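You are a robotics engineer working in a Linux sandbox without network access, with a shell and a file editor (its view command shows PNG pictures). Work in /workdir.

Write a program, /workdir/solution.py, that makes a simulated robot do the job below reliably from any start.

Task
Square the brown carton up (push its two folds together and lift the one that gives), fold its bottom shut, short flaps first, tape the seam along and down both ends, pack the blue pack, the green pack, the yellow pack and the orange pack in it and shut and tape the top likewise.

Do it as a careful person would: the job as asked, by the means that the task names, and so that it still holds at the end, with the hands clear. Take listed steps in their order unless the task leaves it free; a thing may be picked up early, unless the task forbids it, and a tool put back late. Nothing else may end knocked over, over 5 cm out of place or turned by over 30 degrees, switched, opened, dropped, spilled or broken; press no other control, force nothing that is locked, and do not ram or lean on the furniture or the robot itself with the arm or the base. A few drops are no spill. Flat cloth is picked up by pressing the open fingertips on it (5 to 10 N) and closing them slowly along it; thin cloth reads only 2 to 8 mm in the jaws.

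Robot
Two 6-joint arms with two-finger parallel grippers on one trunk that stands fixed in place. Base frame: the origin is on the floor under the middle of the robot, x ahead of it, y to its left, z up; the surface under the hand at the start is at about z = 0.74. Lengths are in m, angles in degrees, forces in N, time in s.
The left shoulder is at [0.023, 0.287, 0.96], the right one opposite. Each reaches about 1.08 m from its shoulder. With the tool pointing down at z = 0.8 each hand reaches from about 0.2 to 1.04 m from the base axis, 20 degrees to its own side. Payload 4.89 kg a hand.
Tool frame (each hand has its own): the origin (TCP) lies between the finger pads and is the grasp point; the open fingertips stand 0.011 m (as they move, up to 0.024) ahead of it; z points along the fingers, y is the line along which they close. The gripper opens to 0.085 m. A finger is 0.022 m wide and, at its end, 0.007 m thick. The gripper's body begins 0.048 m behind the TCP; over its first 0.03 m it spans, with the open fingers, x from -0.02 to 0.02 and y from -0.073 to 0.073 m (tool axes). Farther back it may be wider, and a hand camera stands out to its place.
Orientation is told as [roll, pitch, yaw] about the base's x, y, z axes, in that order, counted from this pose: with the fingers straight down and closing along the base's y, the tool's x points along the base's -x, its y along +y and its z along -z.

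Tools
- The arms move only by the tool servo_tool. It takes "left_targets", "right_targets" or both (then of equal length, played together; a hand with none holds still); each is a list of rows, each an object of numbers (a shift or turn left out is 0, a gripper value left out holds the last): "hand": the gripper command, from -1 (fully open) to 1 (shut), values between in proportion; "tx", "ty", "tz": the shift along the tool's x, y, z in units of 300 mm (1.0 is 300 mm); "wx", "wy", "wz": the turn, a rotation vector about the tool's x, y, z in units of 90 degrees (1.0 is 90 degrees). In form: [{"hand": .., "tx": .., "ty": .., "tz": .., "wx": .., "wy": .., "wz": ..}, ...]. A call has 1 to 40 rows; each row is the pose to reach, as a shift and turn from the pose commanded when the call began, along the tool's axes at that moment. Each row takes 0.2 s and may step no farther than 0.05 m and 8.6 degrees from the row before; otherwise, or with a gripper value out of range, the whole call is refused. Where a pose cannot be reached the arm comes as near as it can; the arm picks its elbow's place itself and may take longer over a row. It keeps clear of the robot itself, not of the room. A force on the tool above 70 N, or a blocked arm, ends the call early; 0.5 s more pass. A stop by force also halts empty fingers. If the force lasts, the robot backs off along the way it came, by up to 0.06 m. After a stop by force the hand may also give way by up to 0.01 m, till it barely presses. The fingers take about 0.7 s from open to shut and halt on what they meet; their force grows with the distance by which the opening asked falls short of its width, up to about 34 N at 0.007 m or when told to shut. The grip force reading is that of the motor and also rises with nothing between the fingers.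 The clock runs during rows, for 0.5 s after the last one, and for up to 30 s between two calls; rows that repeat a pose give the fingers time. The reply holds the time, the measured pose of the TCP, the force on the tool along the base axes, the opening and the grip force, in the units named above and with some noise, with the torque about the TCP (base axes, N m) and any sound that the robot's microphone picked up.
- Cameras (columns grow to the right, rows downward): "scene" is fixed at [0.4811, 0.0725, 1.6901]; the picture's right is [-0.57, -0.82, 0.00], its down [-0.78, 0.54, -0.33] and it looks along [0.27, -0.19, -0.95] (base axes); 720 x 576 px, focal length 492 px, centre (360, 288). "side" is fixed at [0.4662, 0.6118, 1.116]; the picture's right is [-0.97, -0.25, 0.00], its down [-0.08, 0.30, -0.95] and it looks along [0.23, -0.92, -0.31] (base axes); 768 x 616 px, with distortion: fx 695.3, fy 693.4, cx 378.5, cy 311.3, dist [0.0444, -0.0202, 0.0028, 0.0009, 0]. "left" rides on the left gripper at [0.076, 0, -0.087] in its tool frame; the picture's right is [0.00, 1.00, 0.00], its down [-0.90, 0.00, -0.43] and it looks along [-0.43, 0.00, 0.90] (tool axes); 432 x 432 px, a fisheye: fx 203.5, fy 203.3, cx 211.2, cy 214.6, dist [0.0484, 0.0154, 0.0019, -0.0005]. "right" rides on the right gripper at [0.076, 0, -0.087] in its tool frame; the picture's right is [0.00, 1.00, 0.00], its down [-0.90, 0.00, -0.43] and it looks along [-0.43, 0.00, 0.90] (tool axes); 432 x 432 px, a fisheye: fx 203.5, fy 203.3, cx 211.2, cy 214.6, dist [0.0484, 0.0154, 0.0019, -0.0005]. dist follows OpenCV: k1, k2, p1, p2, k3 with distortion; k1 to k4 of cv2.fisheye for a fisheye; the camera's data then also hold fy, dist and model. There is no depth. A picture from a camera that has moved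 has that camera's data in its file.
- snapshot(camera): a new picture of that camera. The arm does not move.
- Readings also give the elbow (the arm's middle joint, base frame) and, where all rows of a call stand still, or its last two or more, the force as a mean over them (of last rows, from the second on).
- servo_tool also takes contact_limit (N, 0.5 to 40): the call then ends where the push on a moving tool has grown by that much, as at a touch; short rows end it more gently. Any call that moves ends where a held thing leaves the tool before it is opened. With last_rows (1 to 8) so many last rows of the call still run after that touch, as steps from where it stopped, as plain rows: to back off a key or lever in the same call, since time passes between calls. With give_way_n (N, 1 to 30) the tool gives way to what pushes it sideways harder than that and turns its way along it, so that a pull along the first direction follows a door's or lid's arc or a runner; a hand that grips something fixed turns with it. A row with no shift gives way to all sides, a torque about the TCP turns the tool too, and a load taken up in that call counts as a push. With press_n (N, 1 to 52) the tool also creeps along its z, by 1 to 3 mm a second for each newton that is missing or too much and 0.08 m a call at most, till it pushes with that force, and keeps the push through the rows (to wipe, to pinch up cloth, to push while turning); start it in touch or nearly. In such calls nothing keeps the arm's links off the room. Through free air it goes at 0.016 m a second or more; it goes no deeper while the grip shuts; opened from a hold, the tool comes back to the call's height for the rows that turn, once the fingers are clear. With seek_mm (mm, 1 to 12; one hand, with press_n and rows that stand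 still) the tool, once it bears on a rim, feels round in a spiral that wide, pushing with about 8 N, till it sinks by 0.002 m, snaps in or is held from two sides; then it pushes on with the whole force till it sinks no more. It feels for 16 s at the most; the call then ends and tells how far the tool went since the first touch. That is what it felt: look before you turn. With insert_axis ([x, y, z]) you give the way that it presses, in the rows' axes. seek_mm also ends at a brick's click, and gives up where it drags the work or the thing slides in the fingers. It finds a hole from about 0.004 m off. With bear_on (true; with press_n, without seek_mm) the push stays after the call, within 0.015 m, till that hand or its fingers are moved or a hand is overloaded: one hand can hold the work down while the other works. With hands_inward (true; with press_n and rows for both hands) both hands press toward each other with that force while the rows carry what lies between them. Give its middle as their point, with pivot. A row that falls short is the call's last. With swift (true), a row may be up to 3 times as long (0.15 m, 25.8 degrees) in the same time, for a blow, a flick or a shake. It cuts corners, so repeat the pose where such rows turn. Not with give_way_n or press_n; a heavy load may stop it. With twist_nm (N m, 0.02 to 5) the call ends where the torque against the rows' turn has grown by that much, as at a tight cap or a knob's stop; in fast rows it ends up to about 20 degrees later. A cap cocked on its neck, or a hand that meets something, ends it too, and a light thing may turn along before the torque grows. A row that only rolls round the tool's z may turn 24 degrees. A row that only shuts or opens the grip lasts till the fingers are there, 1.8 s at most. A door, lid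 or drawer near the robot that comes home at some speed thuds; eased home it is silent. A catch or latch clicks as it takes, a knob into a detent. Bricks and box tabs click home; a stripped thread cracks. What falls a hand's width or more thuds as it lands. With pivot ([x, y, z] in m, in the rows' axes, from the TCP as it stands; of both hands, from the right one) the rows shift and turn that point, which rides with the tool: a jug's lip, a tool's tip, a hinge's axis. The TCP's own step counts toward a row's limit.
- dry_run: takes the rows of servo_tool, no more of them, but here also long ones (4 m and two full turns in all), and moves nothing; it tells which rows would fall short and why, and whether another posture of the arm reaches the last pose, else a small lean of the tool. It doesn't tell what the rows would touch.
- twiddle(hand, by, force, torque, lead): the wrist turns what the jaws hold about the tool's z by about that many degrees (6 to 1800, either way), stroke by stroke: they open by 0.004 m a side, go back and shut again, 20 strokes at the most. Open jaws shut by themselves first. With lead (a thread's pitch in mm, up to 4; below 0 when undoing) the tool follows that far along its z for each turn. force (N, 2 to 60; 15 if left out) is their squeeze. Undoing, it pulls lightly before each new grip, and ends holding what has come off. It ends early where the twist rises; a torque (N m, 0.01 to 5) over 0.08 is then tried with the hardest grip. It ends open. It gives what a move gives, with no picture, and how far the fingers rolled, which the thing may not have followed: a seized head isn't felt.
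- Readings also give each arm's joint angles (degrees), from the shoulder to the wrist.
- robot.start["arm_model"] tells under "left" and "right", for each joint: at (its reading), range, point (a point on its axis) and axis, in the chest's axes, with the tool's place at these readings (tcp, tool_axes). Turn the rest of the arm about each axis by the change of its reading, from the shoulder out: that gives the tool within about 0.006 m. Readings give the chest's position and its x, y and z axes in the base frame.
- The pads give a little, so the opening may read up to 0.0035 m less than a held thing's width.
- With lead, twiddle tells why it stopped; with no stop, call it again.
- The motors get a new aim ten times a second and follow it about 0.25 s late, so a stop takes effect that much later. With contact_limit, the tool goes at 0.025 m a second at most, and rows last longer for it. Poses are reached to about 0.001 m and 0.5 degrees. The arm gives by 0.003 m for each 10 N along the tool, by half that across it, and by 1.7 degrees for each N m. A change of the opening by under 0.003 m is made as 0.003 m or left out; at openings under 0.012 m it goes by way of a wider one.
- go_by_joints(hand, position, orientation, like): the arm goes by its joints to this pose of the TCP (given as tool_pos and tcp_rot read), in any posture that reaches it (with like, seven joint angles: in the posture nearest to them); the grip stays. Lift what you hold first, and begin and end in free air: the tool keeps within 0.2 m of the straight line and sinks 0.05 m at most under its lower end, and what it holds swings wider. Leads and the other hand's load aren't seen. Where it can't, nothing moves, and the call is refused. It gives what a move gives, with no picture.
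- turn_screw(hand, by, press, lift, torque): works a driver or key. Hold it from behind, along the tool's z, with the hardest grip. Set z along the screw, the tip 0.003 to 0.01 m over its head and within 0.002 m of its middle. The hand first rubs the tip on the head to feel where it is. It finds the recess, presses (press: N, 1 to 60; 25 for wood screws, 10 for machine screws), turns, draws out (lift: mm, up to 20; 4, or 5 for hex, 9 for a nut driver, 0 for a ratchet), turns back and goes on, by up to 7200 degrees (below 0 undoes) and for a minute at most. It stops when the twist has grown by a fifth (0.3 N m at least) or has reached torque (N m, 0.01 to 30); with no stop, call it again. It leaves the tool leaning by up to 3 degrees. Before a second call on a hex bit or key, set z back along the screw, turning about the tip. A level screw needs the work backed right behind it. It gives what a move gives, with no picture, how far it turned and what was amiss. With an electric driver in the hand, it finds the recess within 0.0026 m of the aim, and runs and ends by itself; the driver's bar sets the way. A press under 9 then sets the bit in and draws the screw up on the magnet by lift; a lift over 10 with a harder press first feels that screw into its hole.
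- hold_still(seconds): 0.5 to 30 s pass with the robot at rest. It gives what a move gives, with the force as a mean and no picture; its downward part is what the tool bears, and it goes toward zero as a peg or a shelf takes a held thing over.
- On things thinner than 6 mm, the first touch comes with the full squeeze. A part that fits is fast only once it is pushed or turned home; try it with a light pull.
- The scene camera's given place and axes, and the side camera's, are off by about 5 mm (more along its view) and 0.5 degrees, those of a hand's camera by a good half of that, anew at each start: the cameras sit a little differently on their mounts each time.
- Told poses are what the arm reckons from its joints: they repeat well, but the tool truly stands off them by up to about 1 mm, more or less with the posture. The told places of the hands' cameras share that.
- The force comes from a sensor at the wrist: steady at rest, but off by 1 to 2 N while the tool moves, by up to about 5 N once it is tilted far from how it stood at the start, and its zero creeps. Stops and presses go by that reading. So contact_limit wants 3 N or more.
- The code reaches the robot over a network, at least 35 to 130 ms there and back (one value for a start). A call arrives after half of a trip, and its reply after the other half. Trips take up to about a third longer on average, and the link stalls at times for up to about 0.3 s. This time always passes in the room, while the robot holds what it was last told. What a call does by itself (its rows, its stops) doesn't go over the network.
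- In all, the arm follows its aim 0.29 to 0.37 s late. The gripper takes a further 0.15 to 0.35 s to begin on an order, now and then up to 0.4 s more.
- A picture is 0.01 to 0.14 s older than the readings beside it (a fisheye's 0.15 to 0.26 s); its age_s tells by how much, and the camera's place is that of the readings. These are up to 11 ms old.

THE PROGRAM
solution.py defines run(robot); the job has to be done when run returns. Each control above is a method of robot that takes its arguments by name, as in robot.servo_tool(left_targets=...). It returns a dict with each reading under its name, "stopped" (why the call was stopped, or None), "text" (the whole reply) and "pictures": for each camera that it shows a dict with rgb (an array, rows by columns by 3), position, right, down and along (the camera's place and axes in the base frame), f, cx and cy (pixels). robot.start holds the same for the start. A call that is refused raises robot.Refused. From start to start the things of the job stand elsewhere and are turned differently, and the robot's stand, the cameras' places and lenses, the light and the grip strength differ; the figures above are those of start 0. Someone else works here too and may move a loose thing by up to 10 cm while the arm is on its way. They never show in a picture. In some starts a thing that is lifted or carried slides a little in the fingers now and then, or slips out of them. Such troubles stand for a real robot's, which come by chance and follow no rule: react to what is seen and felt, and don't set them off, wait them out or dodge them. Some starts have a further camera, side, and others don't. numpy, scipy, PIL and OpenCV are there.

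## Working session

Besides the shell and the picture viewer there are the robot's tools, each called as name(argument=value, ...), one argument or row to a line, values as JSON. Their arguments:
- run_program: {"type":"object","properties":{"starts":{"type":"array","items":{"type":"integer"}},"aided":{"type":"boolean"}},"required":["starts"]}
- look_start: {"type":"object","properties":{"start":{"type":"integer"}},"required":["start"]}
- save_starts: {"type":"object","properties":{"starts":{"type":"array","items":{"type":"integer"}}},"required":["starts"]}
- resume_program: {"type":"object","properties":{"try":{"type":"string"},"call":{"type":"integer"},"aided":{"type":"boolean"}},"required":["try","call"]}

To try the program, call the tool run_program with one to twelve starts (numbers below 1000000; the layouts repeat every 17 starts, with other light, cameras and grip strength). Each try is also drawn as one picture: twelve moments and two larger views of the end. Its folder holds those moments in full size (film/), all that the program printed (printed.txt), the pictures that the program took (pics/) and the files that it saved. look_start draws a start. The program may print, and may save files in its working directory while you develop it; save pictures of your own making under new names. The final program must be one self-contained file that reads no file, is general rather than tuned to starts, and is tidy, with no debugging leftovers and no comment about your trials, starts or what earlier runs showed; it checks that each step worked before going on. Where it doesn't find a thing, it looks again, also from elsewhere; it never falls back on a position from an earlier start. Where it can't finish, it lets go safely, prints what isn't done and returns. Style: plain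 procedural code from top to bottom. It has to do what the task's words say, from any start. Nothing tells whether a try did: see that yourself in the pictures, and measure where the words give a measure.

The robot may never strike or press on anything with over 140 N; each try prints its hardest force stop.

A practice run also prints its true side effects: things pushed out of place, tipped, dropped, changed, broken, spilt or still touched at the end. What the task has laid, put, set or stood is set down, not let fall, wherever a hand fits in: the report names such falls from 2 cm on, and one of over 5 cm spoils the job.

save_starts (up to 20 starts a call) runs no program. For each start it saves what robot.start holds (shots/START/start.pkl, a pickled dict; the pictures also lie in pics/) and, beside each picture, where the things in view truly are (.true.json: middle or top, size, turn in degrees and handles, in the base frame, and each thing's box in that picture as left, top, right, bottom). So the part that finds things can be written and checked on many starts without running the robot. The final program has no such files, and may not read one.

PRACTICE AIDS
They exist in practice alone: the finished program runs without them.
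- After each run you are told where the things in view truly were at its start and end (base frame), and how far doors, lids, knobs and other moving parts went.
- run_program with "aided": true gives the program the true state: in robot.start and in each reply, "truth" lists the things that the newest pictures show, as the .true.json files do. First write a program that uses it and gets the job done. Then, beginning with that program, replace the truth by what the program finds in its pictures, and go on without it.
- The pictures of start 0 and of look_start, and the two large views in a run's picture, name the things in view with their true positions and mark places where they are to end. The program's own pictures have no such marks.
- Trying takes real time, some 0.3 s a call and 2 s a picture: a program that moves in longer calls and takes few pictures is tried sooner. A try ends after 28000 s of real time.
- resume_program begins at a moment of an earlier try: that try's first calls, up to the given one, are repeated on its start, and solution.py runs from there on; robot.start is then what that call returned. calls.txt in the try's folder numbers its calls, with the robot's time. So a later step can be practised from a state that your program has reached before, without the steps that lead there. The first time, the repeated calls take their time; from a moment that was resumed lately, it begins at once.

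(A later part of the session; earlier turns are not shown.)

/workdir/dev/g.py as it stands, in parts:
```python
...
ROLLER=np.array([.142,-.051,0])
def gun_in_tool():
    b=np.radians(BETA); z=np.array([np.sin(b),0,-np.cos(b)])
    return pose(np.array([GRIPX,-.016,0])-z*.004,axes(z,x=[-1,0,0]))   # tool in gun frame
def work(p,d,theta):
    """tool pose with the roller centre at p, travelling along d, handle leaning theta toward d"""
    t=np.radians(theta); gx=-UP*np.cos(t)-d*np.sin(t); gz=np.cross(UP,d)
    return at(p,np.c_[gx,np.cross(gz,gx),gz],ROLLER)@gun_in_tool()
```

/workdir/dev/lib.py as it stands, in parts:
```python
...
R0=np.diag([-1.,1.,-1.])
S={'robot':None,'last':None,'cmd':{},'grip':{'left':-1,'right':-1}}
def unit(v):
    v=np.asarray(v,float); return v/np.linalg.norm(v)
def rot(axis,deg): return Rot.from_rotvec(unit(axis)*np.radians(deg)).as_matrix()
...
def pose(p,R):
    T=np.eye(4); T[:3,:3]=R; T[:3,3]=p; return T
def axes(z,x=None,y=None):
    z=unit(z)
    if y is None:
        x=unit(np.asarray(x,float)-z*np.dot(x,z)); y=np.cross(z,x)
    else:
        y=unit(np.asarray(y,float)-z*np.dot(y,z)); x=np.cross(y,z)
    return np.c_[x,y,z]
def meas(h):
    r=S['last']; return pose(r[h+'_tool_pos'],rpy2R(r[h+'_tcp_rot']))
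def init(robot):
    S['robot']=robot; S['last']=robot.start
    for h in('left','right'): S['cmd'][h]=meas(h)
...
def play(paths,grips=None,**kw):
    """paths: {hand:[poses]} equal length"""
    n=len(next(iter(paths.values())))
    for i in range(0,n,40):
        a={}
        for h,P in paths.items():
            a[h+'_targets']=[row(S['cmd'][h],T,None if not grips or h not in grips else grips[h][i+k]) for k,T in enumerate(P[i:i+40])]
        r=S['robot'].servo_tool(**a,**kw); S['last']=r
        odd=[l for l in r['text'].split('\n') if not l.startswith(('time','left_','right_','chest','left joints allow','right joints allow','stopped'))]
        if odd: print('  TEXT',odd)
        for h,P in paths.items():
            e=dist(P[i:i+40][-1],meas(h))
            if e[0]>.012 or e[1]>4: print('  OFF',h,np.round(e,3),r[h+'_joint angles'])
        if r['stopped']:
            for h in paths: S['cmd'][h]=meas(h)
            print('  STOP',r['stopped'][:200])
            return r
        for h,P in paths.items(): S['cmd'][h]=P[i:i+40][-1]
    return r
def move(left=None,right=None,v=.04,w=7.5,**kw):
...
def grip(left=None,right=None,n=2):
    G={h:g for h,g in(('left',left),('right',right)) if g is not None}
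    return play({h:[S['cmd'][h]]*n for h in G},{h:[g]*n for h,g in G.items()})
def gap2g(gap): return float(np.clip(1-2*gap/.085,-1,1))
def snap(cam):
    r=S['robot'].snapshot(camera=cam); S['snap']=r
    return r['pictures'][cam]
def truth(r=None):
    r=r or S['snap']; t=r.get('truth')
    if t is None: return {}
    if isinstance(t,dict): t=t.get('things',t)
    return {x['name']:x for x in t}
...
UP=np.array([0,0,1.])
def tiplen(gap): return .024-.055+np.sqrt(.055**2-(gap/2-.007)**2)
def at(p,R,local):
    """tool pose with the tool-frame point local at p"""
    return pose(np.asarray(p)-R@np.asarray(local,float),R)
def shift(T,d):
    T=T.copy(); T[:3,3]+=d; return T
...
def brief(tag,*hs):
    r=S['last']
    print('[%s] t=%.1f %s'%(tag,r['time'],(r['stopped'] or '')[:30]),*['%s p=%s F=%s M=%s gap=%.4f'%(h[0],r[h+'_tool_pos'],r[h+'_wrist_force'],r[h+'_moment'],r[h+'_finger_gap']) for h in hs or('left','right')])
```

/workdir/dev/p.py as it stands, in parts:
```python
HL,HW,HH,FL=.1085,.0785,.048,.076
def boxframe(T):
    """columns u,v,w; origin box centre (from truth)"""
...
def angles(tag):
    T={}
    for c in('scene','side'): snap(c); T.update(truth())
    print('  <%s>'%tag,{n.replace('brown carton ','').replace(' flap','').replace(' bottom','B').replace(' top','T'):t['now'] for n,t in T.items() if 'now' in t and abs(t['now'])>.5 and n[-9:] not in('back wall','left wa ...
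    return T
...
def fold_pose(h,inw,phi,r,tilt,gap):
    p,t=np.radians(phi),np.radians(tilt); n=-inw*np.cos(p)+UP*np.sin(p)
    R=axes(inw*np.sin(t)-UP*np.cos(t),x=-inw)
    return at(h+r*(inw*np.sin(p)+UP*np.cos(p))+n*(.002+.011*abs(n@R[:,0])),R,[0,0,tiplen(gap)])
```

```bash
cd /workdir; cat dev/cam.py dev/g.py dev/p.py dev/e7.py dev/e8.py dev/e9.py dev/b.sh
```

```text
def project(c,P):
    P=np.asarray(P,float); d=P-np.asarray(c['position'])
    x,y,z=d@np.asarray(c['right']),d@np.asarray(c['down']),d@np.asarray(c['along'])
    k=c.get('dist'); fy=c.get('fy',c['f'])
    if c.get('model')=='fisheye':
        r=np.hypot(x,y)+1e-12; t=np.arctan2(r,z)
        s=t*(1+k[0]*t**2+k[1]*t**4+k[2]*t**6+k[3]*t**8)/r; u,v=x*s,y*s
    else:
        z=np.maximum(z,1e-3); u,v=x/z,y/z
        if k is not None:
            r2=np.minimum(u*u+v*v,1.2); s=1+k[0]*r2+k[1]*r2**2+k[4]*r2**3
            u,v=u*s+2*k[2]*u*v+k[3]*(r2+2*u*u),v*s+k[2]*(r2+2*v*v)+2*k[3]*u*v
    return np.stack([c['cx']+c['f']*u,c['cy']+fy*v],-1)
def ray(c,uv):
    uv=np.asarray(uv,float); K=np.array([[c['f'],0,c['cx']],[0,c.get('fy',c['f']),c['cy']],[0,0,1]])
    q=uv.reshape(-1,1,2)
    if c.get('model')=='fisheye': n=cv2.fisheye.undistortPoints(q,K,np.array(c['dist'],float))
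    else: n=cv2.undistortPoints(q,K,np.array(c.get('dist',np.zeros(5)),float))
    n=n.reshape(uv.shape)
    d=n[...,:1]*np.asarray(c['right'])+n[...,1:]*np.asarray(c['down'])+np.asarray(c['along'])
    return d/np.linalg.norm(d,axis=-1,keepdims=True)
def on_z(c,uv,z):
    d=ray(c,uv); p=np.asarray(c['position']); return p+d*((z-p[2])/d[...,2:])
def rectify(c,o,eu,ev,nu,nv,img=None):
    """picture of the plane o+i*eu+j*ev"""
    j,i=np.mgrid[0:nv,0:nu]; P=np.asarray(o)+i[...,None]*np.asarray(eu)+j[...,None]*np.asarray(ev)
    m=project(c,P).astype(np.float32)
    return cv2.remap(c['rgb'] if img is None else img,m[...,0],m[...,1],cv2.INTER_CUBIC)
def load(f):
    c=json.load(open(f[:-4]+'.json')); c['rgb']=cv2.imread(f)[...,::-1].copy(); return c
GRIPX=-.062; BETA=38
ROLLER=np.array([.142,-.051,0])
def gun_in_tool():
    b=np.radians(BETA); z=np.array([np.sin(b),0,-np.cos(b)])
    return pose(np.array([GRIPX,-.016,0])-z*.004,axes(z,x=[-1,0,0]))   # tool in gun frame
def work(p,d,theta):
    """tool pose with the roller centre at p, travelling along d, handle leaning theta toward d"""
    t=np.radians(theta); gx=-UP*np.cos(t)-d*np.sin(t); gz=np.cross(UP,d)
    return at(p,np.c_[gx,np.cross(gz,gx),gz],ROLLER)@gun_in_tool()
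HL,HW,HH,FL=.1085,.0785,.048,.076
def boxframe(T):
    """columns u,v,w; origin box centre (from truth)"""
    A=[];B=[]
    for e,s in(('bottom',-1),('top',1)):
        for n,p in(('front',[0,s*.048,-.0768]),('back',[0,s*.048,.0768]),('left',[-.1068,s*.0435,0]),('right',[.1068,s*.0435,0])):
            t=T.get(f'brown carton {n} {e} flap')
            if t: A.append(p); B.append(t['pivot'])
    for n,p in(('',[0,0,-.0768]),(' back wall',[0,0,.0768]),(' left wall',[-.1068,0,0]),(' right wall',[.1068,0,0])):
        t=T.get('brown carton'+n)
        if t: A.append(p); B.append(t['centre'])
    A=np.array(A);B=np.array(B); R=Rot.align_vectors(B-B.mean(0),A-A.mean(0))[0].as_matrix()
    F=pose(B.mean(0)-R@A.mean(0),R); print('  box',F[:3,3],'u',R[:,0],'v',R[:,1],'res %.4f'%abs(A@R.T+F[:3,3]-B).max(),len(A))
    return F
def angles(tag):
    T={}
    for c in('scene','side'): snap(c); T.update(truth())
    print('  <%s>'%tag,{n.replace('brown carton ','').replace(' flap','').replace(' bottom','B').replace(' top','T'):t['now'] for n,t in T.items() if 'now' in t and abs(t['now'])>.5 and n[-9:] not in('back wall','left wall')})
    return T
def open_tube(robot,o,a,slide=.06,top=147):
    u=np.array([np.cos(a),np.sin(a),0]); gap=.05; tl=tiplen(gap)
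    grip(left=gap2g(gap),right=gap2g(gap))
    def Lp(uu,z,t):
        t=np.radians(t); return at(o+u*uu+UP*(z+.022*np.sin(t)),axes(u*np.sin(t)-UP*np.cos(t),x=-u),[-.011,0,tl])
    def Rp(uu,z,t):
        t=np.radians(t); return at(o+u*uu+UP*z,axes(u*np.sin(t)-UP*np.cos(t),x=u),[-.011,0,tl-.008])
    sl=lambda deg: slide*np.clip((deg-50)/35,0,1)
    def arc(deg,pre):
        b=np.radians(deg); P=np.array([.105+.149*np.cos(b),.003+.149*np.sin(b)]); d=unit(P-[-.105,.003])
        k=np.clip((deg-70)/15,0,1); d=unit(d*(1-k)+k*np.array([.2,1])); P=P-d*pre
        return Rp(P[0]+sl(deg),P[1],np.clip((deg-10)*.55,0,45))
    move(left=Lp(-.115,.12,0),right=Rp(.262,.12,0))
    move(left=Lp(-.115,.001,0),right=Rp(.262,.009,0),v=.02)
    move(left=Lp(-.100,.001,0),right=Rp(.241,.009,0),v=.003)
    D=(10,20,35,50,60,70,80,86)
    move(right=[arc(d,.011 if d<30 else .004 if d<60 else 0) for d in D],left=[Lp(-.102+sl(d),.001,np.clip((d-50)*.6,0,20)) for d in D],v=.01); brief('open'); angles('open')
    move(left=[shift(S['cmd']['left'],-u*.05+UP*.05),shift(S['cmd']['left'],-u*.25+UP*.22)])
    move(right=[arc(d,.003) for d in(100,115,130,top)],v=.01); brief('over','right'); angles('over')
    move(right=[arc(d,-.003) for d in(130,115,100,90)],v=.01)
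    move(right=[shift(S['cmd']['right'],UP*.03),Rp(.3,.28,0)],v=.02)
def flip(c,a,hw,g0,dg,c2,yaw=0,alpha=30,gap=.06,rad=.155):
    f=np.cross(UP,a); tl=tiplen(gap); al=np.radians(alpha); g=np.radians(g0); e=-UP*np.cos(g)-f*np.sin(g)
    H=lambda s,out: at(c+s*a*(hw+out),axes(-s*a*np.sin(al)+e*np.cos(al),x=s*a),[-.011,0,tl])
    grip(left=gap2g(gap),right=gap2g(gap))
    move(left=[shift(H(-1,.03),UP*.18),H(-1,.02)],right=[shift(H(1,.03),UP*.18),H(1,.02)])
    move(left=H(-1,-.004),right=H(1,-.004),v=.005); brief('squeeze')
    def M(p,k): R=rot(UP,yaw*k)@rot(a,-dg*k); return pose(p-R@c,R)
    up=lambda k:np.r_[(c+(c2-c)*k)[:2],ZT+rad]
    Ms=[M(up(0),0)]+[M(up(k),k) for k in np.linspace(0,1,16)[1:]]
    move(left=[m@H(-1,-.004) for m in Ms],right=[m@H(1,-.004) for m in Ms],v=.02); brief('flipped')
    m=M(c2,1); move(left=m@H(-1,-.004),right=m@H(1,-.004),v=.006); brief('down')
    move(left=m@H(-1,.025),right=m@H(1,.025),v=.006)
    move(left=shift(m@H(-1,.04),UP*.18),right=shift(m@H(1,.04),UP*.18))
def fold_pose(h,inw,phi,r,tilt,gap):
    p,t=np.radians(phi),np.radians(tilt); n=-inw*np.cos(p)+UP*np.sin(p)
    R=axes(inw*np.sin(t)-UP*np.cos(t),x=-inw)
    return at(h+r*(inw*np.sin(p)+UP*np.cos(p))+n*(.002+.011*abs(n@R[:,0])),R,[0,0,tiplen(gap)])
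def run(robot):
    init(robot)
    T=truth(robot.start); c=T['brown carton']
    open_tube(robot,np.array([*c['centre'][:2],ZT]),np.radians(c['yaw']))
    F=boxframe(angles('free')); c=F[:3,3]; a=unit(F[:3,0]*[1,1,0])
    flip(c,a,HL,-70,90,np.array([.74,-.12,ZT+.124]),yaw=0)
    F=boxframe(angles('stood')); c=F[:3,3]; a=unit(F[:3,0]*[1,1,0]); gap=.04
    grip(left=gap2g(gap),right=gap2g(gap))
    P=lambda s,phi,r=.052: fold_pose(c+s*a*.1068+UP*.0435,-s*a,phi,r,20,gap)
    move(left=[shift(P(-1,-20),UP*.06),P(-1,-20)],right=[shift(P(1,-20),UP*.06),P(1,-20)])
    for a0,top in ((0,90),(30,145)):
        A=np.linspace(a0,top,8)
        move(left=[P(-1,x) for x in A],right=[P(1,x) for x in A],v=.01); brief(top); angles(top)
        A=np.linspace(top,a0+20,6)
        move(left=[P(-1,x) for x in A],right=[P(1,x) for x in A],v=.01); angles('rel')
    move(left=shift(P(-1,20),UP*.1),right=shift(P(1,20),UP*.1)); boxframe(angles('free'))
def roller(): return (meas('right')@np.linalg.inv(gun_in_tool())@[*ROLLER,1])[:3]
def run(robot):
    init(robot)
    F=boxframe(angles('0')); c=F[:3,3]; a=unit(F[:3,0]*[1,1,0])
    flip(c,a,HL,0,0,np.array([.745,-.10,ZT+.124]),yaw=42.5,rad=.13)
    F=boxframe(angles('turned')); c=F[:3,3]; a=unit(F[:3,0]*[1,1,0]); f=np.cross(UP,a); gap=.05
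    grip(left=gap2g(gap),right=gap2g(gap))
    P=lambda s,phi: fold_pose(c+s*f*.0768+UP*.048,-s*f,phi,.052-.01*max(phi,0)/90,25,gap)
    move(left=[shift(P(1,-20),UP*.08),P(1,-20)],right=[shift(P(-1,-20),UP*.08),P(-1,-20)])
    A=np.linspace(0,95,8)
    move(left=[P(1,x) for x in A],right=[P(-1,x) for x in A],v=.01); brief('long'); angles('long')
    A=np.linspace(90,20,6)
    move(left=[P(1,x) for x in A],right=[P(-1,x) for x in A],v=.01); angles('rel')
    move(left=shift(P(1,20),UP*.08),right=[shift(P(-1,20),UP*.1),pose([.6,-.4,1.1],R0)])
    gap=.07; grip(left=gap2g(gap)); t=np.radians(25)
    H=lambda h: at(c-a*.08+UP*(.05+h),axes(a*np.sin(t)-UP*np.cos(t),x=a),[-.011,0,tiplen(gap)])
    move(left=H(.09)); snap('left'); move(left=H(0),v=.008); brief('hold','left'); angles('hold'); snap('left')
    move(left=H(-.004),v=.002); brief('hold','left'); boxframe(angles('hold'))
    g=np.array([.838,-.416,.769]); G=pose(g,rot(UP,31)); P=G@gun_in_tool()
    move(right=shift(P,UP*.12)); grip(right=gap2g(.06)); move(right=P,v=.02); grip(right=1,n=4); snap('right')
    move(right=shift(P,UP*.2),v=.02); snap('right'); print(truth().get('red tape gun'))
    d=-a
    move(right=work(c+a*.15+UP*.13,d,0),w=5); snap('right'); print(truth().get('red tape gun'))
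    move(right=work(c+a*.13+UP*.005,d,0),v=.02); snap('side'); snap('left'); brief('ready')
def run(robot):
    init(robot)
    c=np.array([ 0.7455,-0.1003,0.864 ]); a=unit([1,-1,0])
    H=lambda s,out: at(c+s*a*(HL+out),axes(-s*a*.5-UP*.866,x=s*a),[-.011,0,tiplen(.06)])
    r=move(left=shift(H(-1,.04),UP*.18),right=shift(H(1,.04),UP*.18)); print(r['text']); print([k for k in r if k not in robot.start])
#!/bin/bash
cd /workdir/dev; cat lib.py cam.py > L.py; cat L.py "$@" > ../solution.py; python3 -m py_compile ../solution.py
```

```bash
cd /workdir; cat dev/kin.py; cat runs/010_start3/calls.txt | cut -c1-200 | tail -40
```

```text
from L import *
import pickle
ST=pickle.load(open('/workdir/shots/0/start.pkl','rb')); AM=ST['arm_model']; CH=np.array([0,0,.96])
J=[0,1,3,4,5,6]
def fk(h,q):
    m=AM[h]; T=np.eye(4); F=[]; ax=[]; pt=[]
    for k,j in enumerate(J):
        a=unit(m['axis'][j]); p=np.array(m['point'][j])+CH
        ax.append(T[:3,:3]@a); pt.append(T[:3,:3]@p+T[:3,3])
        R=Rot.from_rotvec(a*np.radians(q[k]-m['at'][j])).as_matrix(); T=T@pose(p-R@p,R)
    U,_,V=np.linalg.svd(np.array(m['tool_axes']).T)
    return T@pose(np.array(m['tcp'])+CH,U@V),np.array(ax),np.array(pt)
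def ik(h,T,q):
    q=np.array(q,float); lim=np.array([AM[h]['range'][j] for j in J])
    for it in range(30):
        A,ax,pt=fk(h,q); e=np.r_[T[:3,3]-A[:3,3],.3*Rot.from_matrix(T[:3,:3]@A[:3,:3].T).as_rotvec()]
        if np.linalg.norm(e)<2e-4: break
        Jm=np.vstack([np.cross(ax,A[:3,3]-pt).T,.3*ax.T])
        dq=np.degrees(Jm.T@np.linalg.solve(Jm@Jm.T+1e-5*np.eye(6),e)); dq*=min(1,15/abs(dq).max())
        q=np.clip(q+dq,lim[:,0],lim[:,1])
    return q,np.linalg.norm(e)
def caps(h,q):
    T,ax,pt=fk(h,q); s=1 if h=='left' else -1; n=ax[1]*s   # outward
    tp=lambda *p:(T@[*p,1])[:3]; z=T[:3,2]; w3=tp(0,0,-.242); r=unit(w3-pt[4])
    return [('upper',pt[1],pt[2]-n*.131,.058),('elbow',pt[2]-n*.16,pt[2]+n*.0,.058),('fore',pt[2],pt[3],.042),('w1',pt[3]+n*.02,pt[3]-n*.07,.042),
            ('w2',pt[4]-r*.02,pt[4]+r*.05,.042),('w3',w3-z*.02,w3+z*.08,.042),('hand',tp(0,0,-.15),tp(0,0,-.085),.042),('cam',tp(.04,0,-.12),tp(.078,0,-.095),.024)]
def segd(a,b,c,d):
    t=np.linspace(0,1,12)[:,None]; return np.linalg.norm((a+t*(b-a))[:,None]-(c+t*(d-c))[None],axis=-1).min()
def armgap(ql,qr):
    return min((segd(a,b,c,d)-r-s,n,m) for n,a,b,r in caps('left',ql) for m,c,d,s in caps('right',qr))
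def selfgap(h,q):
    C=caps(h,q); return min((segd(a,b,c,d)-r-s,n,m) for n,a,b,r in C[:3] for m,c,d,s in C[5:])
def q0(h,st=ST): return np.array(st[h+'_joint angles'])[J]
def follow(h,q,poses):
    A=fk(h,q)[0]; out=[]
    for B in poses:
        d,a=dist(A,B); n=int(max(d/.04,a/8))+1; w=0; jump=0
        for k in range(n):
            q2,e=ik(h,interp(A,B,(k+1)/n),q); w=max(w,e); jump=max(jump,abs(q2-q).max()); q=q2
        out.append((q,w,jump)); A=B
    return out
44 67.4 s servo_tool
45 69.6 s servo_tool
46 71.3 s servo_tool
47 75.3 s servo_tool
48 76.3 s servo_tool
49 78.0 s servo_tool
50 79.2 s servo_tool
51 79.3 s snapshot
52 79.4 s snapshot
53 81.0 s servo_tool
54 84.7 s servo_tool
55 88.3 s servo_tool
56 88.4 s snapshot
57 88.5 s snapshot
58 91.1 s servo_tool
59 91.2 s snapshot
60 91.3 s snapshot
61 92.5 s servo_tool
62 94.0 s servo_tool
63 97.9 s servo_tool
64 98.0 s snapshot
65 100.2 s servo_tool
66 100.3 s snapshot
67 100.4 s snapshot
68 100.5 s snapshot
69 101.9 s servo_tool
70 102.0 s snapshot
71 102.1 s snapshot
72 103.5 s servo_tool
73 106.0 s servo_tool
74 111.2 s servo_tool
75 117.5 s servo_tool
76 117.6 s snapshot
77 119.2 s servo_tool
78 119.3 s snapshot
79 126.9 s servo_tool
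80 127.0 s snapshot
81 129.2 s servo_tool
82 129.3 s snapshot
83 129.4 s snapshot
```

resume_program(
  try="010_start3",
  call=49,
  aided=true,
)

```text
start 3: the program ran to its end; ended at 79 s after 1 calls; force stops 0; side effects: none; picture: runs/011_start3/film.png
truly, at the start (base frame, m): brown carton middle [0.714, -0.076, 0.742], turned -88.0 degrees; blue pack middle [0.682, 0.174, 0.757], turned -83.0 degrees; brown carton inside top [0.672, -0.077, 0.818], turned -88.0 degrees; green pack middle [0.806, 0.1, 0.755], turned 136.0 degrees; yellow pack middle [0.885, 0.236, 0.753], turned -180.0 degrees; orange pack middle [0.774, 0.201, 0.754], turned 86.0 degrees; brown carton back bottom flap middle [0.633, -0.229, 0.751], turned to 0.0 degrees (shut 90.0, open 0.0); brown carton right bottom flap middle [0.638, -0.259, 0.744], turned to -0.0 degrees (shut 90.0, open 0.0); brown carton back wall middle [0.72, -0.226, 0.751], turned to 178.0 degrees (shut 90.0, open 0.0); brown carton right wall middle [0.721, -0.256, 0.744], turned to 2.0 degrees (shut 90.0, open 0.0); brown carton front bottom flap middle [0.628, -0.079, 0.742], turned to 0.0 degrees (shut 90.0, open 0.0); brown carton left bottom flap middle [0.631, -0.049, 0.748], turned to 0.0 degrees (shut 90.0, open 0.0); brown carton back top flap middle [0.806, -0.222, 0.751], turned to 0.0 degrees (shut 90.0, open 0.0); brown carton right top flap middle [0.803, -0.253, 0.744], turned to -0.0 degrees (shut 90.0, open 0.0); brown carton left wall middle [0.713, -0.046, 0.748], turned to 2.0 degrees (shut 90.0, open 0.0); brown carton front top flap middle [0.801, -0.073, 0.742], turned to 0.0 degrees (shut 90.0, open 0.0)
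truly, at the end (base frame, m): brown carton middle [0.691, -0.154, 0.864], turned -45.0 degrees; blue pack middle [0.682, 0.174, 0.757], turned -83.0 degrees; brown carton inside top [0.745, -0.1, 0.906], turned -45.0 degrees; green pack middle [0.806, 0.1, 0.755], turned 136.0 degrees; yellow pack middle [0.885, 0.236, 0.753], turned -180.0 degrees; orange pack middle [0.774, 0.201, 0.754], turned 86.0 degrees; brown carton right wall middle [0.821, -0.176, 0.864], turned to 89.5 degrees (shut 90.0, open 0.0); brown carton right bottom flap middle [0.795, -0.149, 0.917], turned to 76.7 degrees (shut 90.0, open 0.0); brown carton left bottom flap middle [0.695, -0.051, 0.918], turned to 74.4 degrees (shut 90.0, open 0.0); brown carton left wall middle [0.67, -0.025, 0.864], turned to 89.5 degrees (shut 90.0, open 0.0); brown carton right top flap middle [0.821, -0.176, 0.782], turned to -0.0 degrees (shut 90.0, open 0.0); brown carton left top flap middle [0.67, -0.025, 0.782], turned to -0.0 degrees (shut 90.0, open 0.0); brown carton back bottom flap middle [0.8, -0.046, 0.95], turned to 0.0 degrees (shut 90.0, open 0.0); brown carton front bottom flap middle [0.691, -0.154, 0.95], turned to 0.2 degrees (shut 90.0, open 0.0); brown carton back wall middle [0.8, -0.046, 0.864], turned to 90.5 degrees (shut 90.0, open 0.0); brown carton back top flap middle [0.8, -0.046, 0.778], turned to 0.1 degrees (shut 90.0, open 0.0)
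truly, parts that move: brown carton back bottom flap turns from 90 (shut) to 0 (open) degrees: 0 at the start, 0 to 0 on the way, 0 at the end; brown carton right bottom flap turns from 90 (shut) to 0 (open) degrees: -0 at the start, -0 to 76.8 on the way, 76.7 at the end; brown carton back wall turns from 90 (shut) to 0 (open) degrees: 178 at the start, 90.2 to 178 on the way, 90.5 at the end; brown carton right wall turns from 90 (shut) to 0 (open) degrees: 2 at the start, 2 to 89.8 on the way, 89.5 at the end; brown carton front bottom flap turns from 90 (shut) to 0 (open) degrees: 0 at the start, 0 to 0.2 on the way, 0.2 at the end; brown carton left bottom flap turns from 90 (shut) to 0 (open) degrees: 0 at the start, 0 to 74.5 on the way, 74.4 at the end; brown carton back top flap turns from 90 (shut) to 0 (open) degrees: 0 at the start, 0 to 0.1 on the way, 0.1 at the end; brown carton right top flap turns from 90 (shut) to 0 (open) degrees: -0 at the start, -0 to -0 on the way, -0 at the end
  TEXT ['right hand out of reach, approached as far as the arm can: row 2 (row 2: joint 3 at its end (1 is at the shoulder); short by 0.013 m and 0.0 degrees)']
  OFF left [0.108 0.332] [20.3, 23.5, 0.0, 103.9, 155.0, 78.0, -22.0]
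  OFF right [0.121 0.361] [-0.7, 73.6, 0.0, 1.2, 52.7, 69.6, -139.7]
time: 79.2
left_tool_pos: [0.633, 0.0122, 0.9471]
left_tcp_rot: [0.2, -29.8, -45.3]
left_wrist_force: [-0.2, -0.6, -0.4]
left_moment: [0.09, -0.04, 0.05]
left_finger_gap: 0.0603
left_gripper_force: 0.0
left_joint angles: [20.3, 23.5, 0.0, 103.9, 155.0, 78.0, -22.0]
left_elbow: [0.217, 0.3551, 1.3501]
right_tool_pos: [0.8564, -0.2113, 0.9346]
right_tcp_rot: [-0.2, -29.7, 135.0]
right_wrist_force: [1.2, -0.1, -0.1]
right_moment: [0.03, 0.17, 0.01]
right_finger_gap: 0.0603
right_gripper_force: 0.1
right_joint angles: [-0.7, 73.6, 0.0, 1.2, 52.7, 69.6, -139.7]
right_elbow: [0.4679, -0.418, 1.0802]
right hand out of reach, approached as far as the arm can: row 2 (row 2: joint 3 at its end (1 is at the shoulder); short by 0.013 m and 0.0 degrees)
left joints allow a turn about the tool's z of: [150.0, -190.0]
right joints allow a turn about the tool's z of: [310.0, -30.0]
chest position: [0.0001, 0.0001, 0.96]
chest axes: [[1.0, 0.0, 0.0], [0.0, 1.0, 0.0001], [0.0, -0.0001, 1.0]]
['right hand out of reach, approached as far as the arm can']
```

```bash
cd /workdir; python3 - <<'E'
import re
s=open('dev/lib.py').read()
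s=s.replace("""        if r['stopped']:
            for h in paths: S['cmd'][h]=meas(h)
            print('  STOP',r['stopped'][:200])
            return r""","""        if r['stopped'] or 'out of reach' in r['text']:
            for h in paths: S['cmd'][h]=meas(h)
            print('  STOP',(r['stopped'] or 'short')[:200])
            return r""")
open('dev/lib.py','w').write(s)
E
cat > dev/e10.py <<'E'
def roller(): return (meas('right')@np.linalg.inv(gun_in_tool())@[*ROLLER,1])[:3]
def run(robot):
    init(robot)
    c=np.array([ 0.7455,-0.1003,0.864 ]); a=unit([1,-1,0]); f=np.cross(UP,a); gap=.05
    H=lambda s,out,t: at(c+s*a*(HL+out),axes(-s*a*np.sin(np.radians(t))-UP*np.cos(np.radians(t)),x=s*a),[-.011,0,tiplen(.06)])
    move(left=shift(H(-1,.04,20),UP*.18),right=shift(H(1,.04,5),UP*.18))
    grip(left=gap2g(gap),right=gap2g(gap))
    P=lambda s,phi: fold_pose(c+s*f*.0768+UP*.048,-s*f,phi,.052-.01*max(phi,0)/90,25,gap)
    move(left=[shift(P(1,-20),UP*.08),P(1,-20)],right=[shift(P(-1,-20),UP*.08),P(-1,-20)])
    A=np.linspace(0,95,8)
    move(left=[P(1,x) for x in A],right=[P(-1,x) for x in A],v=.01); brief('long'); angles('long')
    A=np.linspace(90,20,6)
    move(left=[P(1,x) for x in A],right=[P(-1,x) for x in A],v=.01); angles('rel')
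    move(left=shift(P(1,20),UP*.08),right=[shift(P(-1,20),UP*.1),pose([.6,-.4,1.1],R0)])
    gap=.07; grip(left=gap2g(gap)); t=np.radians(25)
    H=lambda h: at(c-a*.08+UP*(.05+h),axes(a*np.sin(t)-UP*np.cos(t),x=a),[-.011,0,tiplen(gap)])
    move(left=H(.09)); snap('left'); move(left=H(0),v=.008); brief('hold','left'); angles('hold'); snap('left')
    move(left=H(-.004),v=.002); brief('hold','left'); boxframe(angles('hold'))
    g=np.array([.838,-.416,.769]); G=pose(g,rot(UP,31)); P=G@gun_in_tool()
    move(right=shift(P,UP*.12)); grip(right=gap2g(.06)); move(right=P,v=.02); grip(right=1,n=4); snap('right')
    move(right=shift(P,UP*.2),v=.02); snap('right'); print(truth().get('red tape gun'))
    d=-a
    move(right=work(c+a*.15+UP*.13,d,0),w=5); snap('right'); print(truth().get('red tape gun'))
    move(right=work(c+a*.13+UP*.005,d,0),v=.02); snap('side'); snap('left'); snap('scene'); brief('ready')
E
dev/b.sh g.py p.py e10.py
```

```text
(no output)
```

resume_program(
  try="010_start3",
  call=49,
  aided=true,
)

```text
start 3: the program ran to its end; ended at 121 s after 33 calls; force stops 1, the hardest at 76 N; side effects: pk gun is still touched; picture: runs/012_start3/film.png
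truly, at the start (base frame, m): brown carton middle [0.714, -0.076, 0.742], turned -88.0 degrees; blue pack middle [0.682, 0.174, 0.757], turned -83.0 degrees; brown carton inside top [0.672, -0.077, 0.818], turned -88.0 degrees; green pack middle [0.806, 0.1, 0.755], turned 136.0 degrees; yellow pack middle [0.885, 0.236, 0.753], turned -180.0 degrees; orange pack middle [0.774, 0.201, 0.754], turned 86.0 degrees; brown carton back bottom flap middle [0.633, -0.229, 0.751], turned to 0.0 degrees (shut 90.0, open 0.0); brown carton right bottom flap middle [0.638, -0.259, 0.744], turned to -0.0 degrees (shut 90.0, open 0.0); brown carton back wall middle [0.72, -0.226, 0.751], turned to 178.0 degrees (shut 90.0, open 0.0); brown carton right wall middle [0.721, -0.256, 0.744], turned to 2.0 degrees (shut 90.0, open 0.0); brown carton front bottom flap middle [0.628, -0.079, 0.742], turned to 0.0 degrees (shut 90.0, open 0.0); brown carton left bottom flap middle [0.631, -0.049, 0.748], turned to 0.0 degrees (shut 90.0, open 0.0); brown carton back top flap middle [0.806, -0.222, 0.751], turned to 0.0 degrees (shut 90.0, open 0.0); brown carton right top flap middle [0.803, -0.253, 0.744], turned to -0.0 degrees (shut 90.0, open 0.0); brown carton left wall middle [0.713, -0.046, 0.748], turned to 2.0 degrees (shut 90.0, open 0.0); brown carton front top flap middle [0.801, -0.073, 0.742], turned to 0.0 degrees (shut 90.0, open 0.0)
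truly, at the end (base frame, m): brown carton middle [0.69, -0.157, 0.864], turned -46.0 degrees; blue pack middle [0.682, 0.174, 0.757], turned -83.0 degrees; brown carton inside top [0.745, -0.103, 0.906], turned -46.0 degrees; green pack middle [0.806, 0.1, 0.755], turned 136.0 degrees; yellow pack middle [0.885, 0.236, 0.753], turned -180.0 degrees; orange pack middle [0.774, 0.201, 0.754], turned 86.0 degrees; brown carton left bottom flap middle [0.697, -0.056, 0.918], turned to 74.4 degrees (shut 90.0, open 0.0); red tape gun middle [0.878, -0.226, 1.008], turned 46.0 degrees; brown carton back bottom flap middle [0.803, -0.054, 0.95], turned to 1.3 degrees (shut 90.0, open 0.0); brown carton front bottom flap middle [0.69, -0.157, 0.95], turned to 0.4 degrees (shut 90.0, open 0.0); brown carton left wall middle [0.672, -0.029, 0.864], turned to 87.7 degrees (shut 90.0, open 0.0); brown carton right bottom flap middle [0.797, -0.154, 0.917], turned to 76.7 degrees (shut 90.0, open 0.0); brown carton back wall middle [0.804, -0.054, 0.864], turned to 92.3 degrees (shut 90.0, open 0.0); brown carton right wall middle [0.822, -0.182, 0.864], turned to 87.7 degrees (shut 90.0, open 0.0); brown carton left top flap middle [0.672, -0.029, 0.782], turned to -0.0 degrees (shut 90.0, open 0.0); brown carton back top flap middle [0.804, -0.054, 0.778], turned to 0.6 degrees (shut 90.0, open 0.0)
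truly, parts that move: brown carton back bottom flap turns from 90 (shut) to 0 (open) degrees: 0 at the start, 0 to 9.5 on the way, 1.3 at the end; brown carton right bottom flap turns from 90 (shut) to 0 (open) degrees: -0 at the start, -0 to 76.8 on the way, 76.7 at the end; brown carton back wall turns from 90 (shut) to 0 (open) degrees: 178 at the start, 89.9 to 178 on the way, 92.3 at the end; brown carton right wall turns from 90 (shut) to 0 (open) degrees: 2 at the start, 2 to 90.1 on the way, 87.7 at the end; brown carton front bottom flap turns from 90 (shut) to 0 (open) degrees: 0 at the start, 0 to 11 on the way, 0.4 at the end; brown carton left bottom flap turns from 90 (shut) to 0 (open) degrees: 0 at the start, 0 to 74.7 on the way, 74.4 at the end; brown carton back top flap turns from 90 (shut) to 0 (open) degrees: 0 at the start, 0 to 5.7 on the way, 0.6 at the end; brown carton right top flap turns from 90 (shut) to 0 (open) degrees: -0 at the start, -0 to -0 on the way, -0 at the end
6 m and 3.0 degrees)', 'stops so far: 1, the hardest at 76 N']
  OFF left [0.057 5.875] [17.5, 68.7, 0.0, 1.8, 61.4, 68.7, -113.6]
  OFF right [ 0.273 53.075] [6.1, 17.1, 0.0, 94.4, 132.2, 75.0, -38.1]
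  STOP short
  TEXT ['stops so far: 1, the hardest at 76 N']
  TEXT ['left hand out of reach, approached as far as the arm can: row 11 (row 11: joint 6 at its end (1 is at the shoulder); short by 0.003 m and 5.0 degrees)', 'stops so far: 1, the hardest at 76 N']
  OFF left [ 0.022 26.628] [23.8, 35.2, 0.0, 66.8, 116.6, 82.8, -175.5]
  STOP short
  TEXT ['left hand out of reach, approached as far as the arm can: row 1 (row 1: joint 6 at its end (1 is at the shoulder); short by 0.005 m and 2.0 degrees)', 'stops so far: 1, the hardest at 76 N']
  OFF left [ 0.085 26.447] [24.0, 35.1, 0.0, 67.6, 117.7, 83.1, -175.4]
  STOP short
[hold] t=95.4  l p=[0.7118, -0.0479, 1.0155] F=[0.3, -0.1, 0.4] M=[0.05, 0.07, 0.01] gap=0.0705
  <hold> {'leftB': 74.4, 'backB': 1.3, 'rightB': 76.7, 'right wall': 87.7, 'backT': 0.6, 'frontT': 1.9}
  TEXT ['left hand out of reach, approached as far as the arm can: row 4 (row 4: joint 6 at its end (1 is at the shoulder); short by 0.003 m and 2.0 degrees)', 'stops so far: 1, the hardest at 76 N']
  OFF left [ 0.073 23.204] [24.2, 35.0, 0.0, 68.7, 119.2, 83.4, -175.2]
  STOP short
[hold] t=97.3  l p=[0.7096, -0.0501, 1.0103] F=[-0.1, -0.2, 0.3] M=[0.07, -0.02, 0.04] gap=0.0705
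  <hold> {'leftB': 74.4, 'backB': 1.3, 'rightB': 76.7, 'right wall': 87.7, 'backT': 0.6, 'frontT': 1.9}
  box [ 0.7469 -0.1056  0.8641] u [ 0.6887 -0.7251  0.0006] v [-0.0007 -0.0016 -1.    ] res 0.0016 11
  TEXT ['stops so far: 1, the hardest at 76 N']
  TEXT ['stops so far: 1, the hardest at 76 N']
  TEXT ['stops so far: 1, the hardest at 76 N']
  TEXT ['stops so far: 1, the hardest at 76 N']
  TEXT ['stops so far: 1, the hardest at 76 N']
{'name': 'red tape gun', 'centre': [0.839, -0.414, 0.963], 'size': [0.307, 0.125, 0.058], 'yaw': 31.0, 'tilt': 7, 'foot_top_z': [0.915, 1.01], 'handles': [[0.769, -0.476, 0.974]]}
  TEXT ['stops so far: 1, the hardest at 76 N']
{'name': 'red tape gun', 'centre': [0.893, -0.24, 1.133], 'size': [0.307, 0.125, 0.058], 'yaw': 45.0, 'tilt': 97, 'foot_top_z': [0.977, 1.289], 'handles': [[0.873, -0.236, 1.226]]}
  TEXT ['stops so far: 1, the hardest at 76 N']
[ready] t=120.8  l p=[0.7099, -0.05, 1.0098] F=[-0.3, 0.0, 0.2] M=[0.03, -0.01, 0.02] gap=0.0705 r p=[0.8603, -0.2194, 1.0749] F=[0.5, -0.4, -3.5] M=[-0.01, 0.2, 0.08] gap=0.0219
```

```bash
cd /workdir; head -c 3500 runs/012_start3/printed.txt
```

```text
  TEXT ['left hand out of reach, approached as far as the arm can: row 11 (row 11: joint 3 at its end (1 is at the shoulder); short by 0.003 m and 1.0 degrees)']
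  OFF left [ 0.088 15.178] [15.0, 65.2, 0.0, 2.1, 60.5, 67.0, -106.1]
  OFF right [ 0.087 14.221] [2.4, 15.4, 0.0, 91.6, 121.7, 72.7, -54.7]
  STOP short
  TEXT ['left hand out of reach, approached as far as the arm can: row 2 (row 2: joint 3 at its end (1 is at the shoulder); short by 0.01 m and 2.0 degrees)']
  OFF left [ 0.126 13.591] [15.0, 65.7, 0.0, 2.7, 60.8, 66.8, -107.9]
  OFF right [ 0.118 11.065] [2.9, 15.6, 0.0, 94.6, 125.8, 73.1, -50.9]
  STOP short
[long] t=85.7  l p=[0.7941, -0.0144, 1.0463] F=[-0.3, 0.1, 0.3] M=[0.03, -0.05, 0.05] gap=0.0504 r p=[0.6896, -0.1832, 1.0381] F=[0.6, -0.3, 0.0] M=[0.02, 0.09, 0.04] gap=0.0504
  <long> {'rightB': 76.7, 'leftB': 74.4, 'right wall': 89.5, 'frontT': 0.6}
  TEXT ['stops so far: 1, the hardest at 76 N']
  OFF left [0.031 6.52 ] [17.6, 66.1, 0.0, 7.2, 64.5, 69.2, -113.0]
  OFF right [0.031 6.196] [6.7, 19.7, 0.0, 97.3, 139.9, 76.7, -40.1]
  STOP stopped in row 11 (left hand): the force on the tool passed its limit at 76 N (the readings are from after the stop); the commanded pose is now the measured one
  <rel> {'frontB': 11.0, 'backB': 9.1, 'leftB': 74.7, 'rightB': 76.7, 'right wall': 90.1, 'frontT': -4.8, 'backT': 5.5}
  TEXT ['left hand out of reach, approached as far as the arm can: row 1 (row 1: joint 3 at its end (1 is at the shoulder); short by 0.026 m and 3.0 degrees)', 'stops so far: 1, the hardest at 76 N']
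  OFF left [0.057 5.875] [17.5, 68.7, 0.0, 1.8, 61.4, 68.7, -113.6]
  OFF right [ 0.273 53.075] [6.1, 17.1, 0.0, 94.4, 132.2, 75.0, -38.1]
  STOP short
  TEXT ['stops so far: 1, the hardest at 76 N']
  TEXT ['left hand out of reach, approached as far as the arm can: row 11 (row 11: joint 6 at its end (1 is at the shoulder); short by 0.003 m and 5.0 degrees)', 'stops so far: 1, the hardest at 76 N']
  OFF left [ 0.022 26.628] [23.8, 35.2, 0.0, 66.8, 116.6, 82.8, -175.5]
  STOP short
  TEXT ['left hand out of reach, approached as far as the arm can: row 1 (row 1: joint 6 at its end (1 is at the shoulder); short by 0.005 m and 2.0 degrees)', 'stops so far: 1, the hardest at 76 N']
  OFF left [ 0.085 26.447] [24.0, 35.1, 0.0, 67.6, 117.7, 83.1, -175.4]
  STOP short
[hold] t=95.4  l p=[0.7118, -0.0479, 1.0155] F=[0.3, -0.1, 0.4] M=[0.05, 0.07, 0.01] gap=0.0705
  <hold> {'leftB': 74.4, 'backB': 1.3, 'rightB': 76.7, 'right wall': 87.7, 'backT': 0.6, 'frontT': 1.9}
  TEXT ['left hand out of reach, approached as far as the arm can: row 4 (row 4: joint 6 at its end (1 is at the shoulder); short by 0.003 m and 2.0 degrees)', 'stops so far: 1, the hardest at 76 N']
  OFF left [ 0.073 23.204] [24.2, 35.0, 0.0, 68.7, 119.2, 83.4, -175.2]
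  STOP short
[hold] t=97.3  l p=[0.7096, -0.0501, 1.0103] F=[-0.1, -0.2, 0.3] M=[0.07, -0.02, 0.04] gap=0.0705
  <hold> {'leftB': 74.4, 'backB': 1.3, 'rightB': 76.7, 'right wall': 87.7, 'backT': 0.6, 'frontT': 1.9}
  box [ 0.7469 -0.1056  0.8641] u [ 0.6887 -0.7251  0.0006] v [-0.0007 -0.0016 -1.    ] res 0.0016 11
  TEXT ['stops so far: 1, the hardest at 76 N']
  TEXT ['stops so far: 1, the hardest at 76 N']
  TEXT ['stops so far: 1, the hardest at 76 N']
  TEXT ['stops so far: 1, the hardest at 76 N']
  TEXT ['stops so far: 1, the hardest at 76 N']
{'name': 'red tape gun', 'centre': [0.839, -0.414, 0.963], 'size': [0.307, 0.125, 0.058], 'yaw': 31.0, 'tilt': 7, 'foot_top_z': [0.915, 1.01], 
```

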